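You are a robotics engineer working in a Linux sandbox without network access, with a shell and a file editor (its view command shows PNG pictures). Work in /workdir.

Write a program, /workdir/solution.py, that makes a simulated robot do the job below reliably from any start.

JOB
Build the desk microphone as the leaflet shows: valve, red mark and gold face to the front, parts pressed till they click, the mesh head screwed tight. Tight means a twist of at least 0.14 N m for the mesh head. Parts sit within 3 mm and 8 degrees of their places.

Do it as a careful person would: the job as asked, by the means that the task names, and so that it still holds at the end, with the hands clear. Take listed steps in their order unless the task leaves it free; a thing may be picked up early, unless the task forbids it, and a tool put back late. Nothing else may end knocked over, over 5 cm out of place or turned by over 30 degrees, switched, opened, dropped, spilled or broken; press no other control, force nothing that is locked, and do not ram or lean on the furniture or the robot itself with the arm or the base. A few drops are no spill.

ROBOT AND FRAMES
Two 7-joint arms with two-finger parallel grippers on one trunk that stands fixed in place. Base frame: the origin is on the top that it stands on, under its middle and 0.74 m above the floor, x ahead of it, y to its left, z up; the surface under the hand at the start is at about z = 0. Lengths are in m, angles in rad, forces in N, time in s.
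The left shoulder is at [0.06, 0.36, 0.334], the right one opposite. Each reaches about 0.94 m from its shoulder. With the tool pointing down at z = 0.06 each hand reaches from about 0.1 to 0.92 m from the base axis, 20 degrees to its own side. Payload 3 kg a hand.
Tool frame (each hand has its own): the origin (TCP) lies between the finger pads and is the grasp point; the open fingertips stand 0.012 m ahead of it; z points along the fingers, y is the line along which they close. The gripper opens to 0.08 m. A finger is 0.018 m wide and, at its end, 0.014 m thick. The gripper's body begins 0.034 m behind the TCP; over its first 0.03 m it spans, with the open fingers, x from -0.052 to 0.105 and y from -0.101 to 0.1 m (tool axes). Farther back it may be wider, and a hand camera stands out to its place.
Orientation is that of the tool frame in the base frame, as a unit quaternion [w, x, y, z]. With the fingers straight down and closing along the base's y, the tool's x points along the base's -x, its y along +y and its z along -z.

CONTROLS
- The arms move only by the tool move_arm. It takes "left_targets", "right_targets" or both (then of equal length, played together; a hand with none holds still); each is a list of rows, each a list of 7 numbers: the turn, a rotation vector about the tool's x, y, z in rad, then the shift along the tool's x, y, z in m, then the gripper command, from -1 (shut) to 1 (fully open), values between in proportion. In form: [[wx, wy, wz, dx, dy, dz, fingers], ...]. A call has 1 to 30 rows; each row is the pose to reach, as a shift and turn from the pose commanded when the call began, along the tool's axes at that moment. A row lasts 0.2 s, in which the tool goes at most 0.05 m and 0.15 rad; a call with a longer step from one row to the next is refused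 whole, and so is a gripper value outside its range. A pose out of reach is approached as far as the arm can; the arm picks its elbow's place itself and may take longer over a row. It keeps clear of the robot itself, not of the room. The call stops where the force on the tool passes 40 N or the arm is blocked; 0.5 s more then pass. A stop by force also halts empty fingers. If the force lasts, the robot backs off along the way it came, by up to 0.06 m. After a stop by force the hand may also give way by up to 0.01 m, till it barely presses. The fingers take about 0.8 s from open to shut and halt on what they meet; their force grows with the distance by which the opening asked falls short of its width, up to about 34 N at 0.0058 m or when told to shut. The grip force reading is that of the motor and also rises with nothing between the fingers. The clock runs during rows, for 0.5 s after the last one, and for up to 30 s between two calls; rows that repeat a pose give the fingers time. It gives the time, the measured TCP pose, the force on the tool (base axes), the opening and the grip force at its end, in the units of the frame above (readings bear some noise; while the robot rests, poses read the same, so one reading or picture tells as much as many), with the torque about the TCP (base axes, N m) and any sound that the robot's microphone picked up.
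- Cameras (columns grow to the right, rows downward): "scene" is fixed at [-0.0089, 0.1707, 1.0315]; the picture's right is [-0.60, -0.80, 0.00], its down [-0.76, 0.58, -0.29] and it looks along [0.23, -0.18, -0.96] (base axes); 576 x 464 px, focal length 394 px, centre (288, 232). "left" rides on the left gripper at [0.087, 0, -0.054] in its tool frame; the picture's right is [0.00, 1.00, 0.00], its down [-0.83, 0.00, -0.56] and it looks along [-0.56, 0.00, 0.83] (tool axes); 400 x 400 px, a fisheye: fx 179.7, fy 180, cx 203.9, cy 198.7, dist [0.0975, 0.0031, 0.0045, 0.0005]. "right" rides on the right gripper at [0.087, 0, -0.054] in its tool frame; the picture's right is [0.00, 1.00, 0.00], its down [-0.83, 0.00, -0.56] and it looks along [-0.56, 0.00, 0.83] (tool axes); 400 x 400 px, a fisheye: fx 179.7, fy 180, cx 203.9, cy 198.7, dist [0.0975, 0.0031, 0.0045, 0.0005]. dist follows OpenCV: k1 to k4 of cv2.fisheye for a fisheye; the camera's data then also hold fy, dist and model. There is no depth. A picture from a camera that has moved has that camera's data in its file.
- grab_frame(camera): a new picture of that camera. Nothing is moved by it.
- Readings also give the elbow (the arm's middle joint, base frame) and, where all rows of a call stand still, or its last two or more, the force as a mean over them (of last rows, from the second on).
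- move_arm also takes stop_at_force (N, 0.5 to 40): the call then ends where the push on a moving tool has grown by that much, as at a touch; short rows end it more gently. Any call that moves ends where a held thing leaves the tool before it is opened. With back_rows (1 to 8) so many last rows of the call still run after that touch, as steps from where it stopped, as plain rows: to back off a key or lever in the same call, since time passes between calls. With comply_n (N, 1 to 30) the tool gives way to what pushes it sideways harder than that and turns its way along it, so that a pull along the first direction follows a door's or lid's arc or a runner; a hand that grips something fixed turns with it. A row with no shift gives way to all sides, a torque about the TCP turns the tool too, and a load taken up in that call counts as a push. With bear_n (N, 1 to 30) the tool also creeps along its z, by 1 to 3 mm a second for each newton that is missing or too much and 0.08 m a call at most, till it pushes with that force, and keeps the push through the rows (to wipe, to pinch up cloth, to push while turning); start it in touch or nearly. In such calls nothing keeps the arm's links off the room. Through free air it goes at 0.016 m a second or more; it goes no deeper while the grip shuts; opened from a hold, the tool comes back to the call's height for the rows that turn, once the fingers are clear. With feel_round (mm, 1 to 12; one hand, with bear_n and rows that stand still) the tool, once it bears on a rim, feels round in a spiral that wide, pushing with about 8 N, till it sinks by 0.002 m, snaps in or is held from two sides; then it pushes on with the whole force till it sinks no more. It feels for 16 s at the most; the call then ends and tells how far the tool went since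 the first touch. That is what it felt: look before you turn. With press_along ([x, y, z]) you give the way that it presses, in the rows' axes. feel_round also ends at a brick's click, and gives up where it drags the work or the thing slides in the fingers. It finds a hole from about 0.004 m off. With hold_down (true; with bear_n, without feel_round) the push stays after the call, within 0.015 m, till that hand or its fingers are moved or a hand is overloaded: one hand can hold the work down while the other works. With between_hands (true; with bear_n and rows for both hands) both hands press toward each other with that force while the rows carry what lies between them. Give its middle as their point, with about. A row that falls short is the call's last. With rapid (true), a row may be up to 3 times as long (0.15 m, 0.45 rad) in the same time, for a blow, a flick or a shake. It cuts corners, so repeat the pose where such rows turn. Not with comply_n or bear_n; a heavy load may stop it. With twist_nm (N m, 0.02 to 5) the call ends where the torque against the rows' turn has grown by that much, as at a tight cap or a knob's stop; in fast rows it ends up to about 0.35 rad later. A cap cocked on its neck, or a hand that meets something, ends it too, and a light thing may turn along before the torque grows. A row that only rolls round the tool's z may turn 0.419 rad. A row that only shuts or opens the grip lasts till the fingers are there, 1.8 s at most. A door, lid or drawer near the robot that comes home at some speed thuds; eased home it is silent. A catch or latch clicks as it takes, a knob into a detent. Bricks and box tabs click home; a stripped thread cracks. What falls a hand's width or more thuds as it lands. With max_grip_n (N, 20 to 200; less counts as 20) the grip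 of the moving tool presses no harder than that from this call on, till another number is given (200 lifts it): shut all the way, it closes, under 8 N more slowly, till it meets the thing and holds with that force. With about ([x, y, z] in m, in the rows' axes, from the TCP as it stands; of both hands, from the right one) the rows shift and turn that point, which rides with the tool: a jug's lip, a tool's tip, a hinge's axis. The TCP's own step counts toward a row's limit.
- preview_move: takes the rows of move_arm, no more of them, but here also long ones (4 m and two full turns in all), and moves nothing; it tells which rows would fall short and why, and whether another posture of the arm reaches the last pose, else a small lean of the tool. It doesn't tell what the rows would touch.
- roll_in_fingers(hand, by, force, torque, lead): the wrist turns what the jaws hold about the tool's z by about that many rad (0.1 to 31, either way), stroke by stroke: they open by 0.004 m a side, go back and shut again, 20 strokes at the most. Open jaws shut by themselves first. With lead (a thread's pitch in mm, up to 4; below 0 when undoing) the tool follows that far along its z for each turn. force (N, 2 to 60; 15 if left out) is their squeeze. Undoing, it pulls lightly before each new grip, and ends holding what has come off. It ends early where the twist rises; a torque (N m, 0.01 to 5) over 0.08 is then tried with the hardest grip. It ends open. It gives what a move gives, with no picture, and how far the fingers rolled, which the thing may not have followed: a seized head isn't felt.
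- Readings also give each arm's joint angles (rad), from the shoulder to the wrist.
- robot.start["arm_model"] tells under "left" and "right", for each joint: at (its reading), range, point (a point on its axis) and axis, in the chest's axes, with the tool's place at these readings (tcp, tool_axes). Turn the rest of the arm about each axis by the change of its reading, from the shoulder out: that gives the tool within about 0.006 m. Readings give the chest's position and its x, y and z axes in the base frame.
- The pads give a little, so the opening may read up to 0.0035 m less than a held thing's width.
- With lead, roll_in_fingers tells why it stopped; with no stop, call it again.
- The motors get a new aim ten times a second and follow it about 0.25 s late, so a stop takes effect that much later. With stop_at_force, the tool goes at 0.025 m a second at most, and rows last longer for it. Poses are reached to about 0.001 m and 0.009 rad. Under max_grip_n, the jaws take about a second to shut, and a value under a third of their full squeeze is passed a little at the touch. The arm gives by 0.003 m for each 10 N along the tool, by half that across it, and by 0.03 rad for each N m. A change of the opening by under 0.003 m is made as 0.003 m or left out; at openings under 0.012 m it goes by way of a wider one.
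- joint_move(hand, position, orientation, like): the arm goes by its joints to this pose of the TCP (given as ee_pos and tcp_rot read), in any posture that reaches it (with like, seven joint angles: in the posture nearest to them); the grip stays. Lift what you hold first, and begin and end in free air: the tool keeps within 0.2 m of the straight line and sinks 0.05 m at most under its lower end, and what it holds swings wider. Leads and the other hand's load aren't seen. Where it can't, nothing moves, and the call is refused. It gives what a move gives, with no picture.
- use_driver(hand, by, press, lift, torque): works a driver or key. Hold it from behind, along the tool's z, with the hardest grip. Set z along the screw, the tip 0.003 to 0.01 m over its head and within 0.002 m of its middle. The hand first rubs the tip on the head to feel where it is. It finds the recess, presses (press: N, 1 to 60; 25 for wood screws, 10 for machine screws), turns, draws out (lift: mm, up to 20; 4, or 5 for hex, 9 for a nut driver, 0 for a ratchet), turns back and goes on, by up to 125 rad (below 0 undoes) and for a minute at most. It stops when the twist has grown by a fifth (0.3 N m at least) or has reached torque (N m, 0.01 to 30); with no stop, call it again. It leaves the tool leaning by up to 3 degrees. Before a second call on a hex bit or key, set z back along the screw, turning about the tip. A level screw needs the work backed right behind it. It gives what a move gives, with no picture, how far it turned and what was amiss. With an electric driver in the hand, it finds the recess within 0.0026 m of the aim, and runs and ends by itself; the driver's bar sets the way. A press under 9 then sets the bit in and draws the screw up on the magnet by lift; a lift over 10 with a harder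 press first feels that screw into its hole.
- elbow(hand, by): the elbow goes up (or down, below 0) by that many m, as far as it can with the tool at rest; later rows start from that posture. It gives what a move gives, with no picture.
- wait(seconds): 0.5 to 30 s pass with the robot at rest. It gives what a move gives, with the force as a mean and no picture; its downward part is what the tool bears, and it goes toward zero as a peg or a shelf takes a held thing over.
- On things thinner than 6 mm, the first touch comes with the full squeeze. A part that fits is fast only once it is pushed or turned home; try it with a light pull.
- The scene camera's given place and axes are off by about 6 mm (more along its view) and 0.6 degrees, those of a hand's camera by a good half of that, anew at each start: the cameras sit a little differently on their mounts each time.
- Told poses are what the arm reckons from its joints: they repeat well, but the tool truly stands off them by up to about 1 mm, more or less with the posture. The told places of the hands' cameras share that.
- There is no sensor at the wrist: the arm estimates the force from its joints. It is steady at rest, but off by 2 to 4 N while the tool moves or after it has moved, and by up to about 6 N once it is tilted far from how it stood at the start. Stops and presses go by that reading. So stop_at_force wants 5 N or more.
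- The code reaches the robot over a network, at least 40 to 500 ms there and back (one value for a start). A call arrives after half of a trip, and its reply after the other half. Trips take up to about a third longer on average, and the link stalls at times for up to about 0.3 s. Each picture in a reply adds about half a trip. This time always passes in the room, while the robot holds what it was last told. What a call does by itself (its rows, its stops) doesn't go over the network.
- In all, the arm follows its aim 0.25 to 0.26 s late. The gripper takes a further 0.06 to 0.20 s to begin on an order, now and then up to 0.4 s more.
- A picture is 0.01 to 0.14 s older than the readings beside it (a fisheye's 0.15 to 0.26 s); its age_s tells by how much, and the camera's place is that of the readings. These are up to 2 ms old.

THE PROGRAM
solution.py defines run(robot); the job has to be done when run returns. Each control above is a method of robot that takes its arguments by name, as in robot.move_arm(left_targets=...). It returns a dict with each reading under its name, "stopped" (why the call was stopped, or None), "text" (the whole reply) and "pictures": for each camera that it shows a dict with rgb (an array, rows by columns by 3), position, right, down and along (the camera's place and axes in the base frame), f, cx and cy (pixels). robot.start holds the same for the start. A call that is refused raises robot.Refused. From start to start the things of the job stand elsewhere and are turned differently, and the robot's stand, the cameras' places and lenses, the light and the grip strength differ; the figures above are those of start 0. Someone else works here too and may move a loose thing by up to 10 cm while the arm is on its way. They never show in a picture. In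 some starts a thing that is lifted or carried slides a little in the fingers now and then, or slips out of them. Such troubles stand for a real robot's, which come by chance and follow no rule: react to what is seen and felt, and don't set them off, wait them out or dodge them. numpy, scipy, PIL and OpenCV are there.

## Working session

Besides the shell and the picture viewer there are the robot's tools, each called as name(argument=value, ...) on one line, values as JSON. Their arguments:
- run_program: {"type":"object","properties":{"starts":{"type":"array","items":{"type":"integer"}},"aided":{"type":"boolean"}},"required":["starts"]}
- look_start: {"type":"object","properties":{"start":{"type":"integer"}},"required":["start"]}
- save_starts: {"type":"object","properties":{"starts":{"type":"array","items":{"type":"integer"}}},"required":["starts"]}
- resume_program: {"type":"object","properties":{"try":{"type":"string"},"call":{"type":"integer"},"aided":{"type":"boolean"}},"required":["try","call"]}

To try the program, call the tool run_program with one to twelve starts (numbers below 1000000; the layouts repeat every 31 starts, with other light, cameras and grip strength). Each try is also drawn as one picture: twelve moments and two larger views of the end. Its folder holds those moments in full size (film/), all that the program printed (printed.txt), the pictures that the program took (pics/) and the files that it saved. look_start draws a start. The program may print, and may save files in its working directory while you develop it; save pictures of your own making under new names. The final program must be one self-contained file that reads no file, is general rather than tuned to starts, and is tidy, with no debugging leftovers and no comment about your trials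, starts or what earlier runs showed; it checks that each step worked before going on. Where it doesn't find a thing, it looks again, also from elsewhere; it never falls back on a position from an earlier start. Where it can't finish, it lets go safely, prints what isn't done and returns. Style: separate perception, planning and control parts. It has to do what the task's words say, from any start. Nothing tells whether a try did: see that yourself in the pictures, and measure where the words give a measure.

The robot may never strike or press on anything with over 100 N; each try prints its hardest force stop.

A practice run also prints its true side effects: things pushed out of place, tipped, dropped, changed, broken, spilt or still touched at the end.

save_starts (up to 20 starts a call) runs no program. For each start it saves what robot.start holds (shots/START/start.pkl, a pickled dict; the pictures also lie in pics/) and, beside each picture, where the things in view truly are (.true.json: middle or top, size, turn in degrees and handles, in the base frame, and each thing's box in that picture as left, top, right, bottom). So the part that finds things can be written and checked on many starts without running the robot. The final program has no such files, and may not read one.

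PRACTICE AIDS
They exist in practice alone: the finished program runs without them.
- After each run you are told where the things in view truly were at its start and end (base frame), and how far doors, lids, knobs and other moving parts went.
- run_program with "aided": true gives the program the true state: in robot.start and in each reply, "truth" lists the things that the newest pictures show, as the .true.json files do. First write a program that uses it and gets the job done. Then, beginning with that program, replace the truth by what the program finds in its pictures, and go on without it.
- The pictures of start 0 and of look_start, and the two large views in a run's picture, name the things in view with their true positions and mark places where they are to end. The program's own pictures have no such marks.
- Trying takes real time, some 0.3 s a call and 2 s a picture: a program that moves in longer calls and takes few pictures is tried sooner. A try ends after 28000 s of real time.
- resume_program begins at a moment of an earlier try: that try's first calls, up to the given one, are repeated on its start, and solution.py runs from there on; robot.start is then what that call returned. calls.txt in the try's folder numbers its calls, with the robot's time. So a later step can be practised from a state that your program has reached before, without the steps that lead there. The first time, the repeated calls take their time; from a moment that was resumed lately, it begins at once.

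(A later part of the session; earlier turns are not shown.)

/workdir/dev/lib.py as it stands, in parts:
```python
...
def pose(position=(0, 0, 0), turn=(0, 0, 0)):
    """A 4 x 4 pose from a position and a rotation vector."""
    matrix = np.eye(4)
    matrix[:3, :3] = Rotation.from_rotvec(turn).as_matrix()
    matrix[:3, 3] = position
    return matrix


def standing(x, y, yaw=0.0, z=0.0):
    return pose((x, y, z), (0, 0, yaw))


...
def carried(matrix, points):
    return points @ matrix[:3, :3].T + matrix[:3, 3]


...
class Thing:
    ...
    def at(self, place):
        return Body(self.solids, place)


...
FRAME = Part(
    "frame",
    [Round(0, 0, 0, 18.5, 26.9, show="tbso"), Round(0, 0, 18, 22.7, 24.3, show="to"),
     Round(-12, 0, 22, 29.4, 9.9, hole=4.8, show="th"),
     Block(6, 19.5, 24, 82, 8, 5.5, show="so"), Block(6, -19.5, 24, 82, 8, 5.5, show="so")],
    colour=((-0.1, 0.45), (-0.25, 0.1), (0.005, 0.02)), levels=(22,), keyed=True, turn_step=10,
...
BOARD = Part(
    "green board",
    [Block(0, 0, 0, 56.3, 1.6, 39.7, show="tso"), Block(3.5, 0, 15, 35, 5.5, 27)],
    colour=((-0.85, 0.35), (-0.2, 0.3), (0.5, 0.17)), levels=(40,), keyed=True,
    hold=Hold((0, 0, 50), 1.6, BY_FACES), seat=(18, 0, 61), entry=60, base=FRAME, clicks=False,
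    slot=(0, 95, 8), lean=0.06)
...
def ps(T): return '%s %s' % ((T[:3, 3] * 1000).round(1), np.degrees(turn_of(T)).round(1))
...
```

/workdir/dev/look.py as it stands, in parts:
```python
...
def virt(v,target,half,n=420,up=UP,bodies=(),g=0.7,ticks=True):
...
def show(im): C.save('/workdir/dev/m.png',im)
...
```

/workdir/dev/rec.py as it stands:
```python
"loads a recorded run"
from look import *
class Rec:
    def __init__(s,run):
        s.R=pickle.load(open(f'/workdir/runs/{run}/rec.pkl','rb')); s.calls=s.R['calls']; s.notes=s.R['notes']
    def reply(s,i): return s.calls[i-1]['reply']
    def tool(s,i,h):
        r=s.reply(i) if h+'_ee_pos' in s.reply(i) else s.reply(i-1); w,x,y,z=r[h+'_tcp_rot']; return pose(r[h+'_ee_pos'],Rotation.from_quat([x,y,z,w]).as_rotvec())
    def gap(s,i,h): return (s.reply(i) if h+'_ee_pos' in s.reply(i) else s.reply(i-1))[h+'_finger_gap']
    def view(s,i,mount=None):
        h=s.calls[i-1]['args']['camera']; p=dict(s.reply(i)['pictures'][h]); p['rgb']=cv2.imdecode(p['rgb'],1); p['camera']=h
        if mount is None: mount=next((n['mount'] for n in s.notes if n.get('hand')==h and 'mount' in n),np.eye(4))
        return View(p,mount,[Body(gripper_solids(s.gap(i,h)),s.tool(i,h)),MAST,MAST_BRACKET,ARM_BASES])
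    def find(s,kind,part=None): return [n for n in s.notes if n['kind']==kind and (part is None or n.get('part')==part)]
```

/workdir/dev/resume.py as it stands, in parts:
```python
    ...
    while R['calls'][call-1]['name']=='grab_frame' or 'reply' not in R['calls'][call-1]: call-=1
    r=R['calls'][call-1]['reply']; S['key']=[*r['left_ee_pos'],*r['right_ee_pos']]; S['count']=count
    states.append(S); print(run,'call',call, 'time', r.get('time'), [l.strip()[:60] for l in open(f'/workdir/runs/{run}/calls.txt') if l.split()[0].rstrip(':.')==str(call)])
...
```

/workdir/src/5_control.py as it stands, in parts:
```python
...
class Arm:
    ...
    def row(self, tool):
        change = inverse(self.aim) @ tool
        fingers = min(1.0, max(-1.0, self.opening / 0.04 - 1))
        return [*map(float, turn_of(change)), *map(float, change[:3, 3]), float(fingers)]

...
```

run_program(starts=[106,107,108,109,110,111,112,113], aided=true)

```text
start 106: the program ran to its end; ended at 1338 s after 1105 calls; force stops 0; side effects: none; picture: runs/058_start106/film.png
truly, at the start (base frame, m): microphone foot middle [0.292, -0.04, 0.025], turned -84.0 degrees; damper ring middle [0.163, 0.022, 0.005], turned -69.0 degrees; green amplifier board middle [0.32, -0.21, 0.036], turned -90.0 degrees; body sleeve middle [0.201, 0.278, 0.035], turned -111.0 degrees; transformer can middle [0.349, 0.081, 0.016], turned -116.0 degrees; microphone frame middle [0.191, -0.19, 0.041], turned -66.0 degrees; glass valve middle [0.315, -0.275, 0.038], turned -90.0 degrees; head plate middle [0.185, -0.321, 0.011], turned -125.0 degrees; gold capsule middle [0.315, -0.33, 0.037], turned -90.0 degrees; mesh head middle [0.241, 0.186, 0.032], turned -79.0 degrees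; cream knob middle [0.37, 0.153, 0.009], turned -118.0 degrees; cream knob middle [0.234, 0.107, 0.009], turned -118.0 degrees; pop screen middle [0.315, -0.405, 0.091], turned -90.0 degrees; microphone leaflet middle [0.508, 0.089, 0.133], turned -90.0 degrees
truly, at the end (base frame, m): microphone foot middle [0.292, -0.04, 0.025], turned -84.0 degrees; damper ring middle [0.304, -0.039, 0.033], turned -64.0 degrees; green amplifier board middle [0.32, -0.211, 0.036], turned -90.0 degrees; body sleeve middle [0.201, 0.278, 0.035], turned -111.0 degrees; transformer can middle [0.324, 0.018, 0.045], turned -110.0 degrees; microphone frame middle [0.304, -0.039, 0.079], turned -83.0 degrees; glass valve middle [0.315, -0.275, 0.038], turned -90.0 degrees; head plate middle [0.185, -0.321, 0.011], turned -125.0 degrees; gold capsule middle [0.315, -0.33, 0.037], turned -90.0 degrees; mesh head middle [0.241, 0.186, 0.032], turned -79.0 degrees; cream knob middle [0.37, 0.153, 0.009], turned -118.0 degrees; cream knob middle [0.234, 0.107, 0.009], turned -118.0 degrees; pop screen middle [0.315, -0.405, 0.091], turned -90.0 degrees
Trying again: the green board does not go in.
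Trying again: the green board does not go in.
Trying again: the green board does not go in.
Trying again: the green board does not go in.
Trying again: the green board does not go in.
Stopped: the green board does not go in. Not done: fit the green board, fit the glass valve, fit the body sleeve, fit the head plate, fit the gold capsule, fit the mesh head, screw the mesh head tight, fit the left knob, fit the right knob, fit the pop screen.
Trying again: the green board does not go in.
Trying again: the green board does not go in.

start 107: the program ran to its end; ended at 861 s after 696 calls; force stops 0; side effects: none; picture: runs/058_start107/film.png
truly, at the start (base frame, m): microphone foot middle [0.236, -0.082, 0.025], turned -88.0 degrees; damper ring middle [0.134, 0.077, 0.005], turned -62.0 degrees; green amplifier board middle [0.32, -0.21, 0.036], turned -90.0 degrees; body sleeve middle [0.112, 0.165, 0.035], turned -68.0 degrees; transformer can middle [0.347, 0.025, 0.016], turned -106.0 degrees; microphone frame middle [0.093, -0.09, 0.041], turned -65.0 degrees; glass valve middle [0.315, -0.275, 0.038], turned -90.0 degrees; head plate middle [0.202, -0.273, 0.011], turned -96.0 degrees; gold capsule middle [0.315, -0.33, 0.037], turned -90.0 degrees; mesh head middle [0.213, 0.172, 0.032], turned -118.0 degrees; cream knob middle [0.31, 0.082, 0.009], turned -122.0 degrees; cream knob middle [0.358, 0.182, 0.009], turned -98.0 degrees; pop screen middle [0.315, -0.405, 0.091], turned -90.0 degrees; microphone leaflet middle [0.552, -0.066, 0.133], turned -104.0 degrees
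truly, at the end (base frame, m): microphone foot middle [0.236, -0.082, 0.025], turned -88.0 degrees; damper ring middle [0.248, -0.082, 0.033], turned 120.0 degrees; body sleeve middle [0.247, -0.081, 0.091], turned -81.0 degrees; transformer can middle [0.272, -0.026, 0.045], turned -103.0 degrees; microphone frame middle [0.248, -0.081, 0.079], turned -88.0 degrees; head plate middle [0.248, -0.081, 0.131], turned -89.0 degrees; mesh head middle [0.248, -0.081, 0.167], turned -131.0 degrees; cream knob middle [0.198, -0.137, 0.039], turned -134.0 degrees; cream knob middle [0.194, -0.029, 0.039], turned -82.0 degrees; pop screen middle [0.189, -0.083, 0.115], turned -88.0 degrees
The microphone is built.

start 108: the program ran to its end; ended at 921 s after 697 calls; force stops 0; side effects: none; picture: runs/058_start108/film.png
truly, at the start (base frame, m): microphone foot middle [0.289, -0.113, 0.025], turned -98.0 degrees; damper ring middle [0.263, 0.036, 0.005], turned -79.0 degrees; green amplifier board middle [0.32, -0.26, 0.036], turned -90.0 degrees; body sleeve middle [0.171, 0.221, 0.035], turned -96.0 degrees; transformer can middle [0.353, 0.047, 0.016], turned -65.0 degrees; microphone frame middle [0.237, -0.255, 0.041], turned -106.0 degrees; glass valve middle [0.315, -0.325, 0.038], turned -90.0 degrees; head plate middle [0.202, -0.384, 0.011], turned -124.0 degrees; gold capsule middle [0.315, -0.38, 0.037], turned -90.0 degrees; mesh head middle [0.181, 0.123, 0.032], turned -100.0 degrees; cream knob middle [0.341, 0.096, 0.009], turned -63.0 degrees; cream knob middle [0.301, 0.177, 0.009], turned -107.0 degrees; pop screen middle [0.315, -0.455, 0.091], turned -90.0 degrees; microphone leaflet middle [0.516, -0.092, 0.133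], turned -87.0 degrees
truly, at the end (base frame, m): microphone foot middle [0.289, -0.113, 0.025], turned -98.0 degrees; damper ring middle [0.301, -0.115, 0.033], turned -87.0 degrees; body sleeve middle [0.301, -0.114, 0.091], turned -149.0 degrees; transformer can middle [0.334, -0.064, 0.045], turned -57.0 degrees; microphone frame middle [0.301, -0.115, 0.079], turned -98.0 degrees; head plate middle [0.301, -0.115, 0.131], turned -98.0 degrees; mesh head middle [0.301, -0.115, 0.167], turned -123.0 degrees; cream knob middle [0.256, -0.054, 0.039], turned -11.0 degrees; cream knob middle [0.242, -0.161, 0.039], turned -145.0 degrees; pop screen middle [0.242, -0.107, 0.115], turned -98.0 degrees
The microphone is built.

start 109: the program ran to its end; ended at 454 s after 332 calls; force stops 1, the hardest at 44 N; side effects: none; picture: runs/058_start109/film.png
truly, at the start (base frame, m): microphone foot middle [0.285, -0.06, 0.025], turned -78.0 degrees; damper ring middle [0.105, -0.012, 0.005], turned -69.0 degrees; green amplifier board middle [0.32, -0.21, 0.036], turned -90.0 degrees; body sleeve middle [0.115, 0.215, 0.035], turned -95.0 degrees; transformer can middle [0.335, 0.086, 0.016], turned -85.0 degrees; microphone frame middle [0.117, -0.197, 0.041], turned -80.0 degrees; glass valve middle [0.315, -0.275, 0.038], turned -90.0 degrees; head plate middle [0.233, -0.323, 0.011], turned -80.0 degrees; gold capsule middle [0.315, -0.33, 0.037], turned -90.0 degrees; mesh head middle [0.107, 0.095, 0.032], turned -94.0 degrees; cream knob middle [0.396, 0.129, 0.009], turned -84.0 degrees; cream knob middle [0.182, 0.207, 0.009], turned -114.0 degrees; pop screen middle [0.315, -0.405, 0.091], turned -90.0 degrees; microphone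 leaflet middle [0.548, 0.014, 0.133], turned -84.0 degrees
truly, at the end (base frame, m): microphone foot middle [0.285, -0.058, 0.025], turned -78.0 degrees; damper ring middle [0.297, -0.056, 0.033], turned -57.0 degrees; body sleeve middle [0.297, -0.055, 0.091], turned -144.0 degrees; transformer can middle [0.311, 0.002, 0.045], turned -88.0 degrees; microphone frame middle [0.297, -0.056, 0.079], turned -78.0 degrees; head plate middle [0.296, -0.054, 0.131], turned -77.0 degrees; gold capsule middle [0.296, -0.054, 0.159], turned -78.0 degrees; mesh head middle [0.107, 0.095, 0.032], turned -94.0 degrees; cream knob middle [0.396, 0.129, 0.009], turned -84.0 degrees; cream knob middle [0.182, 0.207, 0.009], turned -114.0 degrees; pop screen middle [0.315, -0.405, 0.091], turned -90.0 degrees
Stopped: the gold capsule did not stay in its place. Not done: fit the gold capsule, fit the mesh head, screw the mesh head tight, fit the left knob, fit the right knob, fit the pop screen.

start 110: the program ran to its end; ended at 814 s after 677 calls; force stops 0; side effects: none; picture: runs/058_start110/film.png
truly, at the start (base frame, m): microphone foot middle [0.302, -0.116, 0.025], turned -74.0 degrees; damper ring middle [0.161, -0.071, 0.005], turned -69.0 degrees; green amplifier board middle [0.32, -0.26, 0.036], turned -90.0 degrees; body sleeve middle [0.141, 0.217, 0.035], turned -75.0 degrees; transformer can middle [0.323, 0.009, 0.016], turned -100.0 degrees; microphone frame middle [0.169, -0.272, 0.041], turned -83.0 degrees; glass valve middle [0.315, -0.325, 0.038], turned -90.0 degrees; head plate middle [0.191, -0.361, 0.011], turned -74.0 degrees; gold capsule middle [0.315, -0.38, 0.037], turned -90.0 degrees; mesh head middle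 [0.107, 0.036, 0.032], turned -127.0 degrees; cream knob middle [0.243, 0.032, 0.009], turned -83.0 degrees; cream knob middle [0.187, 0.055, 0.009], turned -103.0 degrees; pop screen middle [0.315, -0.455, 0.091], turned -90.0 degrees; microphone leaflet middle [0.593, 0.051, 0.133], turned -94.0 degrees
truly, at the end (base frame, m): microphone foot middle [0.302, -0.116, 0.025], turned -74.0 degrees; body sleeve middle [0.314, -0.113, 0.091], turned -89.0 degrees; transformer can middle [0.324, -0.053, 0.045], turned -115.0 degrees; microphone frame middle [0.314, -0.112, 0.079], turned -74.0 degrees; head plate middle [0.314, -0.112, 0.131], turned -74.0 degrees; mesh head middle [0.314, -0.112, 0.167], turned -124.0 degrees; cream knob middle [0.279, -0.178, 0.039], turned -143.0 degrees; cream knob middle [0.249, -0.075, 0.039], turned -103.0 degrees; pop screen middle [0.323, -0.463, 0.091], turned -91.0 degrees
Trying again: no longer in its place: mesh head.
Trying again: the pop screen is not in the rack.
Trying again: the pop screen is not in the rack.
Trying again: the pop screen is not in the rack.
Trying again: the pop screen is not in the rack.
Trying again: the pop screen is not in the rack.
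Stopped: the pop screen is not in the rack. Not done: fit the pop screen.

start 111: the program ran to its end; ended at 423 s after 325 calls; force stops 0; side effects: none; picture: runs/058_start111/film.png
truly, at the start (base frame, m): microphone foot middle [0.296, -0.011, 0.025], turned -68.0 degrees; damper ring middle [0.138, 0.115, 0.005], turned -98.0 degrees; green amplifier board middle [0.32, -0.16, 0.036], turned -90.0 degrees; body sleeve middle [0.308, 0.333, 0.035], turned -100.0 degrees; transformer can middle [0.391, 0.133, 0.016], turned -78.0 degrees; microphone frame middle [0.131, -0.134, 0.041], turned -126.0 degrees; glass valve middle [0.315, -0.225, 0.038], turned -90.0 degrees; head plate middle [0.133, -0.249, 0.011], turned -105.0 degrees; gold capsule middle [0.315, -0.28, 0.037], turned -90.0 degrees; mesh head middle [0.149, 0.213, 0.032], turned -122.0 degrees; cream knob middle [0.389, 0.194, 0.009], turned -127.0 degrees; cream knob middle [0.188, 0.297, 0.009], turned -89.0 degrees; pop screen middle [0.315, -0.355, 0.091], turned -90.0 degrees; microphone leaflet middle [0.56, 0.038, 0.133], turned -95.0 degrees
truly, at the end (base frame, m): microphone foot middle [0.296, -0.011, 0.025], turned -68.0 degrees; damper ring middle [0.307, -0.006, 0.033], turned -121.0 degrees; green amplifier board middle [0.316, -0.003, 0.089], turned -68.0 degrees; body sleeve middle [0.307, -0.006, 0.091], turned 176.0 degrees; transformer can middle [0.311, 0.054, 0.045], turned -86.0 degrees; microphone frame middle [0.307, -0.006, 0.079], turned -68.0 degrees; glass valve middle [0.296, -0.011, 0.085], turned -38.0 degrees; head plate middle [0.133, -0.249, 0.011], turned -105.0 degrees; gold capsule middle [0.315, -0.28, 0.037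], turned -90.0 degrees; mesh head middle [0.15, 0.214, 0.032], turned -122.0 degrees; cream knob middle [0.389, 0.194, 0.009], turned -127.0 degrees; cream knob middle [0.188, 0.297, 0.009], turned -89.0 degrees; pop screen middle [0.315, -0.355, 0.091], turned -90.0 degrees
Trying again: the fingers did not get down to the head plate: stopped in row 6 (right hand): the force on the tool changed by as much as was asked; the commanded pose now lies on the row's line, as far along as the tool got.
Trying again: the fingers did not get down to the head plate: stopped in row 6 (right hand): the force on the tool changed by as much as was asked; the commanded pose now lies on the row's line, as far along as the tool got.
Trying again: the fingers did not get down to the head plate: stopped in row 6 (right hand): the force on the tool changed by as much as was asked; the commanded pose now lies on the row's line, as far along as the tool got.
Trying again: the fingers did not get down to the head plate: stopped in row 6 (right hand): the force on the tool changed by as much as was asked; the commanded pose now lies on the row's line, as far along as the tool got.
Trying again: the fingers did not get down to the head plate: stopped in row 6 (right hand): the force on the tool changed by as much as was asked; the commanded pose now lies on the row's line, as far along as the tool got.
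Stopped: the fingers did not get down to the head plate: stopped in row 6 (right hand): the force on the tool changed by as much as was asked; the commanded pose now lies on the row's line, as far along as the tool got. Not done: fit the head plate, fit the gold capsule, fit the mesh head, screw the mesh head tight, fit the left knob, fit the right knob, fit the pop screen.

start 112: the program ran to its end; ended at 1131 s after 676 calls; force stops 0; side effects: none; picture: runs/058_start112/film.png
truly, at the start (base frame, m): microphone foot middle [0.302, -0.034, 0.025], turned -91.0 degrees; damper ring middle [0.171, -0.014, 0.005], turned -122.0 degrees; green amplifier board middle [0.32, -0.21, 0.036], turned -90.0 degrees; body sleeve middle [0.101, 0.136, 0.035], turned -127.0 degrees; transformer can middle [0.332, 0.115, 0.016], turned -92.0 degrees; microphone frame middle [0.206, -0.208, 0.041], turned -79.0 degrees; glass valve middle [0.315, -0.275, 0.038], turned -90.0 degrees; head plate middle [0.109, -0.211, 0.011], turned -61.0 degrees; gold capsule middle [0.315, -0.33, 0.037], turned -90.0 degrees; mesh head middle [0.238, 0.178, 0.032], turned -94.0 degrees; cream knob middle [0.375, 0.16, 0.009], turned -119.0 degrees; cream knob middle [0.353, 0.226, 0.009], turned -99.0 degrees; pop screen middle [0.315, -0.405, 0.091], turned -90.0 degrees; microphone leaflet middle [0.568, 0.134, 0.133], turned -89.0 degrees
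truly, at the end (base frame, m): microphone foot middle [0.302, -0.031, 0.025], turned -89.0 degrees; damper ring middle [0.314, -0.031, 0.033], turned -106.0 degrees; body sleeve middle [0.314, -0.03, 0.091], turned -125.0 degrees; transformer can middle [0.34, 0.024, 0.045], turned -92.0 degrees; microphone frame middle [0.314, -0.031, 0.079], turned -89.0 degrees; head plate middle [0.314, -0.031, 0.131], turned -91.0 degrees; mesh head middle [0.314, -0.031, 0.167], turned -105.0 degrees; cream knob middle [0.263, -0.085, 0.039], turned -149.0 degrees; cream knob middle [0.262, 0.023, 0.039], turned -98.0 degrees; pop screen middle [0.256, -0.032, 0.115], turned -89.0 degrees
The microphone is built.

start 113: the program ran to its end; ended at 929 s after 770 calls; force stops 0; side effects: none; picture: runs/058_start113/film.png
truly, at the start (base frame, m): microphone foot middle [0.239, -0.06, 0.025], turned -74.0 degrees; damper ring middle [0.186, 0.08, 0.005], turned -92.0 degrees; green amplifier board middle [0.32, -0.21, 0.036], turned -90.0 degrees; body sleeve middle [0.143, 0.203, 0.035], turned -99.0 degrees; transformer can middle [0.332, 0.064, 0.016], turned -86.0 degrees; microphone frame middle [0.131, -0.197, 0.041], turned -82.0 degrees; glass valve middle [0.315, -0.275, 0.038], turned -90.0 degrees; head plate middle [0.263, -0.326, 0.011], turned -90.0 degrees; gold capsule middle [0.315, -0.33, 0.037], turned -90.0 degrees; mesh head middle [0.228, 0.173, 0.032], turned -120.0 degrees; cream knob middle [0.267, 0.1, 0.009], turned -100.0 degrees; pop screen middle [0.315, -0.405, 0.091], turned -90.0 degrees; microphone leaflet middle [0.545, 0.046, 0.133], turned -87.0 degrees
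truly, at the end (base frame, m): microphone foot middle [0.239, -0.06, 0.025], turned -74.0 degrees; damper ring middle [0.251, -0.056, 0.033], turned -91.0 degrees; body sleeve middle [0.251, -0.057, 0.091], turned -128.0 degrees; transformer can middle [0.261, 0.003, 0.045], turned -100.0 degrees; microphone frame middle [0.251, -0.056, 0.079], turned -74.0 degrees; head plate middle [0.251, -0.057, 0.131], turned -73.0 degrees; mesh head middle [0.251, -0.057, 0.167], turned -135.0 degrees; cream knob middle [0.186, -0.019, 0.039], turned -71.0 degrees; cream knob middle [0.216, -0.123, 0.039], turned -69.0 degrees; pop screen middle [0.194, -0.073, 0.115], turned -74.0 degrees
The microphone is built.
```

```bash
cd /workdir; dev/S 058
```

```text
== 058_start106 1105 1338 real 1115 s, cpu 22 s
 6 0 landmarks [291.2 -33.8 0.] [0. 0. 5.9] 0.85 [312.7 -299.9 0.] [0. 0. -0.1] 0.82 0.41 [507. 94. 0.] [0. 0. 0.]
265 345 TROUBLE the green board does not go in
376 472 TROUBLE the green board does not go in
486 599 TROUBLE the green board does not go in
597 727 TROUBLE the green board does not go in
709 855 TROUBLE the green board does not go in
819 982 TROUBLE the green board does not go in
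819 982 GAVE UP the green board does not go in
928 1117 TROUBLE the green board does not go in
1037 1251 TROUBLE the green board does not go in
SLIDES; 379 board [-0.7  0.5 -2. ] t2; 382 board [-0.5  0.7 -2.2] t2; 489 board [-1.2  0.8 -3.1] t4; 493 board [-1.3  0.4 -2.7] t4; 600 board [-0.7 -0.  -3.8] t4; 604 board [-1.3 -0.4 -3.4] t4; 712 board [-1.8  0.3 -4. ] t5; 715 board [-1.8  0.3 -4.1] t5; 822 board [-1.4  0.4 -4.3] t5; 932 board [-1.3 -0.2 -4.9] t6; 1041 board [-2.  -0.  -5.3] t7
== 058_start107 696 861 real 694 s, cpu 43 s
 6 0 landmarks [238.9 -80.4 0.] [0. 0. 1.8] 0.92 [316.9 -303. 0.] [0. 0. -0.1] 0.82 0.47 [558. -68. 0.] [0. 0. -15.]
367 469 axis [-0.645 0.101] plays [4.691 4.455] [0.7, 0.7, 1.5, 0.8]
591 0 strokes 22 nudges 5 max off 0.7 18.7:11N:12 18.8:11N:18 18.9:10N:-10 19.1:9N:17 19.2:10N:5 19.4:9N:14 19.5:10N:21 19.6:10N:27 foot -88.0/0/0 plate -89.0/120/0 head 
591 0 mark [0. 0. 0.] [0. 0. -1.8]
== 058_start108 697 921 real 684 s, cpu 39 s
 6 0 landmarks [286.7 -118.5 0.] [0. 0. -7.2] 0.90 [314.9 -356.8 0.] [0. 0. 0.1] 0.78 0.45 [516. -95. 0.] [0. 0. 3.]
383 513 axis [1.15 0.776] plays [3.437 3.735] [1.8, 0.6, 0.8, 0.6]
590 0 strokes 19 nudges 5 max off 0.6 17.7:12N:2 18.2:12N:4 18.4:12N:1 18.6:11N:16 18.7:8N:12 18.8:11N:9 18.9:11N:16 19.0:11N:22 foot -98.0/0/0 plate -98.0/120/0 head -12
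590 0 mark [0. 0. 0.] [0. 0. -2.]
== 058_start109 332 454 real 330 s, cpu 24 s
 6 0 landmarks [282. -63.6 0.] [0. 0. 12.5] 0.88 [317.5 -308.9 0.] [0. 0. 0.2] 0.85 0.45 [549. 13. 0.] [0. 0. 6.]
289 402 ~ move_arm heard: pop
329 448 ~ move_arm heard: pop
330 450 GAVE UP the gold capsule did not stay in its place
== 058_start110 677 814 real 657 s, cpu 50 s
 6 0 landmarks [302.3 -115.7 0.] [0. 0. 15.4] 0.90 [314. -353.9 0.] [0. 0. -0.] 0.76 0.46 [594. 49. 0.] [0. 0. -6.]
313 0 TROUBLE no longer in its place: mesh head
380 473 axis [-0.571 -0.628] plays [3.531 3.926] [0.6, 0.6, 1.1, 0.6]
576 0 strokes 17 nudges 4 max off 0.6 16.0:12N:-3 17.6:12N:-1 18.2:12N:-1 18.4:8N:1 18.6:13N:14 18.7:9N:13 18.8:12N:21 18.9:12N:19 foot -74.0/0/0 plate -74.0/120/0 head -
576 0 mark [0. 0. 0.] [0. 0. 0.4]
655 0 TROUBLE the pop screen is not in the rack
659 0 TROUBLE the pop screen is not in the rack
663 0 TROUBLE the pop screen is not in the rack
667 0 TROUBLE the pop screen is not in the rack
671 0 TROUBLE the pop screen is not in the rack
675 0 TROUBLE the pop screen is not in the rack
675 0 GAVE UP the pop screen is not in the rack
== 058_start111 325 423 real 323 s, cpu 39 s
 7 0 landmarks [288. -7.5 0.] [0. 0. 21.6] 0.93 [315.2 -256.9 0.] [0. 0. 0.] 0.76 0.42 [555. 40. 0.] [0. 0. -6.]
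280 358 TROUBLE the fingers did not get down to the head plate: stopped in row 6 (right hand): the force on the tool changed by as much as was asked; the commanded pose n
289 373 TROUBLE the fingers did not get down to the head plate: stopped in row 6 (right hand): the force on the tool changed by as much as was asked; the commanded pose n
299 387 TROUBLE the fingers did not get down to the head plate: stopped in row 6 (right hand): the force on the tool changed by as much as was asked; the commanded pose n
307 398 TROUBLE the fingers did not get down to the head plate: stopped in row 6 (right hand): the force on the tool changed by as much as was asked; the commanded pose n
315 409 TROUBLE the fingers did not get down to the head plate: stopped in row 6 (right hand): the force on the tool changed by as much as was asked; the commanded pose n
323 420 TROUBLE the fingers did not get down to the head plate: stopped in row 6 (right hand): the force on the tool changed by as much as was asked; the commanded pose n
323 420 GAVE UP the fingers did not get down to the head plate: stopped in row 6 (right hand): the force on the tool changed by as much as was asked; the commanded pose n
== 058_start112 676 1131 real 806 s, cpu 40 s
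 6 0 landmarks [302.9 -32.6 0.] [0. 0. -0.9] 0.89 [314. -302.9 0.] [0. 0. -0.] 0.85 0.47 [576. 136. 0.] [0. 0. 0.]
302 519 ~ move_arm heard: pop
375 637 axis [-0.972 0.342] plays [4.219 3.825] [0.7, 1.2, 1.3, 1.2]
575 0 strokes 16 nudges 13 max off 0.6 14.4:9N:2 16.0:10N:-2 17.6:10N:-7 18.2:10N:-2 18.4:13N:3 18.6:11N:11 18.7:13N:20 18.8:8N:25 foot -89.0/0/0 plate -91.0/120/0 head -
575 0 mark [0. 0. 0.] [0. 0. -2.2]
SLIDES; 630 knob [-1.   0.2  1.8] t0
== 058_start113 770 929 real 739 s, cpu 40 s
 6 0 landmarks [233.8 -55.4 0.] [0. 0. 16.] 0.88 [310.1 -305.5 0.] [0. 0. -0.1] 0.87 0.47 [543. 49. 0.] [0. 0. 3.]
280 0 REFUSED joint_move it found no way there; nothing moved
401 496 axis [0.92 -0.763] plays [4.486 4.497] [1.4, 2.3, 1.0, 1.9]
406 501 ~ joint_move heard: pop
444 537 axis [-0.184 -0.943] plays [4.576 4.561] [1.4, 0.6, 1.9, 1.4]
658 0 strokes 20 nudges 13 max off 0.4 18.2:12N:2 18.4:12N:-1 18.6:9N:9 18.7:12N:17 18.8:12N:20 18.9:10N:14 19.0:9N:24 19.1:9N:27 foot -74.0/0/0 plate -73.0/120/0 head -1
658 0 mark [-0. -0. 0.] [0. 0. 2.8]
710 0 REFUSED joint_move it found no way there; nothing moved
```

```bash
cd /workdir; dev/L 058_start106 110 | sed -n '/fit the green board/,/TROUBLE/p' | grep -v -E "STOP|borne" | cut -d' ' -f2,4- | head -36; dev/L 058_start106 130 | grep -E "calibrated|after"
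```

```text
0 fit the green board
0 green board left cost 3.36 pitch -20 [1.1 0.7 0. 1.6 -0.2 1.2 -0.3] slack 4
0 [314.5 -203. 8.] [0. 2. -0.2] 0.62 35
0 [313.5 -204.4 8.] [0. 3.7 -0.2] 0.70 47
0 grip [0.7 0.8 0.1] [0.2 0.2 0.1]
213 gap 1.3 28.20 [0.5, -1.1, 1.6]
0 SLIDE [0.3 0.9 -0.] tilt 0
0 [0. -0.2 -0.] [-0. 0. -0.] 0.61 27 slid [0. -0.4 -1.7] [-0. -5.9 0.] 0.86
0 foot [292.5 -38.6 0.] [0. 0. 6.2] 0.92 81
0 frame [-0.5 -0.4 0.] [0. 0. 0.] 0.81 98
0 SLIDE [0. 0.7 0.2] tilt 0
0 [0.1 -0.3 -0.] [0. 0. -0.] 0.58 27 slid [-1.8 -0.2 7.7] [0. -5. -0.] 0.76
0 foot [292.1 -38.7 0.] [0. 0. 6.2] 0.93 87
0 left knob [370.3 153.8 0.] [0. 0. 0.] 0.33 28
0 frame [-0.4 -0.2 0.] [0. 0. 0.] 0.81 103
224 [0.3 0.3 -0.1] [0.1 -0.1 -0.1]
226 59.4 [0.1, 0.9, 1.2] [0.256 -0.036]
231 59.2 [0.3, 0.2, -0.4] [-0.044 0.464]
237 59.4 [-0.2, 0.4, 1.0] [0.356 -1.136]
243 59.2 [0.4, 0.9, 2.2] [-0.044 2.064]
249 59.1 [0.8, 0.8, 1.9] [-0.144 -1.636]
254 59.2 [0.3, 0.2, 0.6] [-0.044 3.264]
260 59.0 [-0.5, 0.8, 1.0] [0.356 -2.436]
266 59.3 [-0.9, 0.3, 1.5] [1.156 0.664]
272 59.0 [-0.4, 1.0, 0.8] [1.356 0.864]
278 58.9 [-0.1, 0.6, 2.1] [1.756 -1.336]
284 59.0 [0.3, 1.4, 1.8] [0.856 2.064]
289 58.9 [0.5, 1.9, 0.5] [1.356 -1.536]
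295 59.1 [0.0, 1.2, -0.2] [1.656 3.064]
301 58.9 [-0.3, 2.4, -1.3] [2.056 -2.836]
307 58.8 [0.8, 1.4, 0.6] [-2.344 0.164]
313 59.0 [0.6, 1.4, 0.1] [-2.044 0.764]
319 58.7 [0.3, 1.4, 0.5] [-1.444 -1.236]
324 58.6 [0.5, 0.5, 0.3] [-2.044 2.464]
330 58.6 [1.3, 1.2, 0.9] [-1.344 -1.836]
336 58.5 [2.7, -0.4, 1.5] [-2.144 3.264]
 23 0 calibrated left [1.6 2.1 -2.9] [-0.3 0.4 -0.4] foot [292. -39.2 0.] [0. 0. 6.3] 0.89 5
 41 0 calibrated right [-1.5 -0.1 0.6] [-0.2 -0.5 -0.1] foot [291.3 -39.7 0.] [0. 0. 5.8] 0.87 5
 73 0 after [-0.4 -0.7 -0.5] [0. 0. 0.] 0.92 61
105 0 after [0.1 -0.6 -0.1] [0. 0. -0.] 0.86 70
141 0 after [0.2 -0.1 -0.3] [0. 0. 0.3] 0.82 162
```

```bash
cd /workdir/dev; python - <<'EOF'
from rec import *
r=Rec('058_start106'); D=[]
for i in range(158,262):
    c=r.reply(i)
    if 'left_ee_pos' not in c or not c.get('truth'): continue
    T={t['name']:t for t in c['truth']}
    b,f=T.get('green amplifier board'),T.get('microphone frame')
    if b and f: D.append([*(np.array(b['centre'])-c['left_ee_pos'])*1000,*(np.array(f['centre']))*1000,b['yaw'],f['yaw'],b['tilt'],f['tilt'],*np.array(c['left_ee_pos'])*1000])
D=np.array(D); print(D.mean(0).round(2),D.std(0).round(2)); print(b,f)
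n=r.find('load','green board')[1]; print(n['call']); v=r.view(n['call'],n['mount']); tool=r.tool(n['call'],'left')
foot=standing(0.2921,-0.0387,math.radians(6.2)); fr=foot@pose((0.012,0,0.038)); print(ps(tool@n['held']), ps(foot@pose((0.018,0,0.061))))
B=BOARD.at(tool@n['held'])
show(row([virt(v,carried(fr,np.array([0.006,0,0.095])),0.05,500),virt(v,carried(fr,np.array([0.006,0,0.095])),0.05,500,bodies=[B,FRAME.at(fr)])]))
EOF
```

```text
[  3.44  -4.11 -24.22 304.   -39.    79.   -84.   -83.     0.36   0.   309.86 -37.53 172.69] [0.3  0.34 0.28 0.   0.   0.   0.   0.   0.5  0.   1.34 1.81 1.06]
{'name': 'green amplifier board', 'centre': [0.312, -0.044, 0.148], 'size': [0.04, 0.008, 0.056], 'yaw': -84.0, 'tilt': 0, 'foot_top_z': [0.12, 0.176]} {'name': 'microphone frame', 'centre': [0.304, -0.039, 0.079], 'size': [0.054, 0.054, 0.082], 'yaw': -83.0, 'tilt': 0, 'foot_top_z': [0.038, 0.12]}
161
[309.77 -37.08 125.43] [-0.1   0.03  6.35] [309.99 -36.76  61.  ] [0.  0.  6.2]
```

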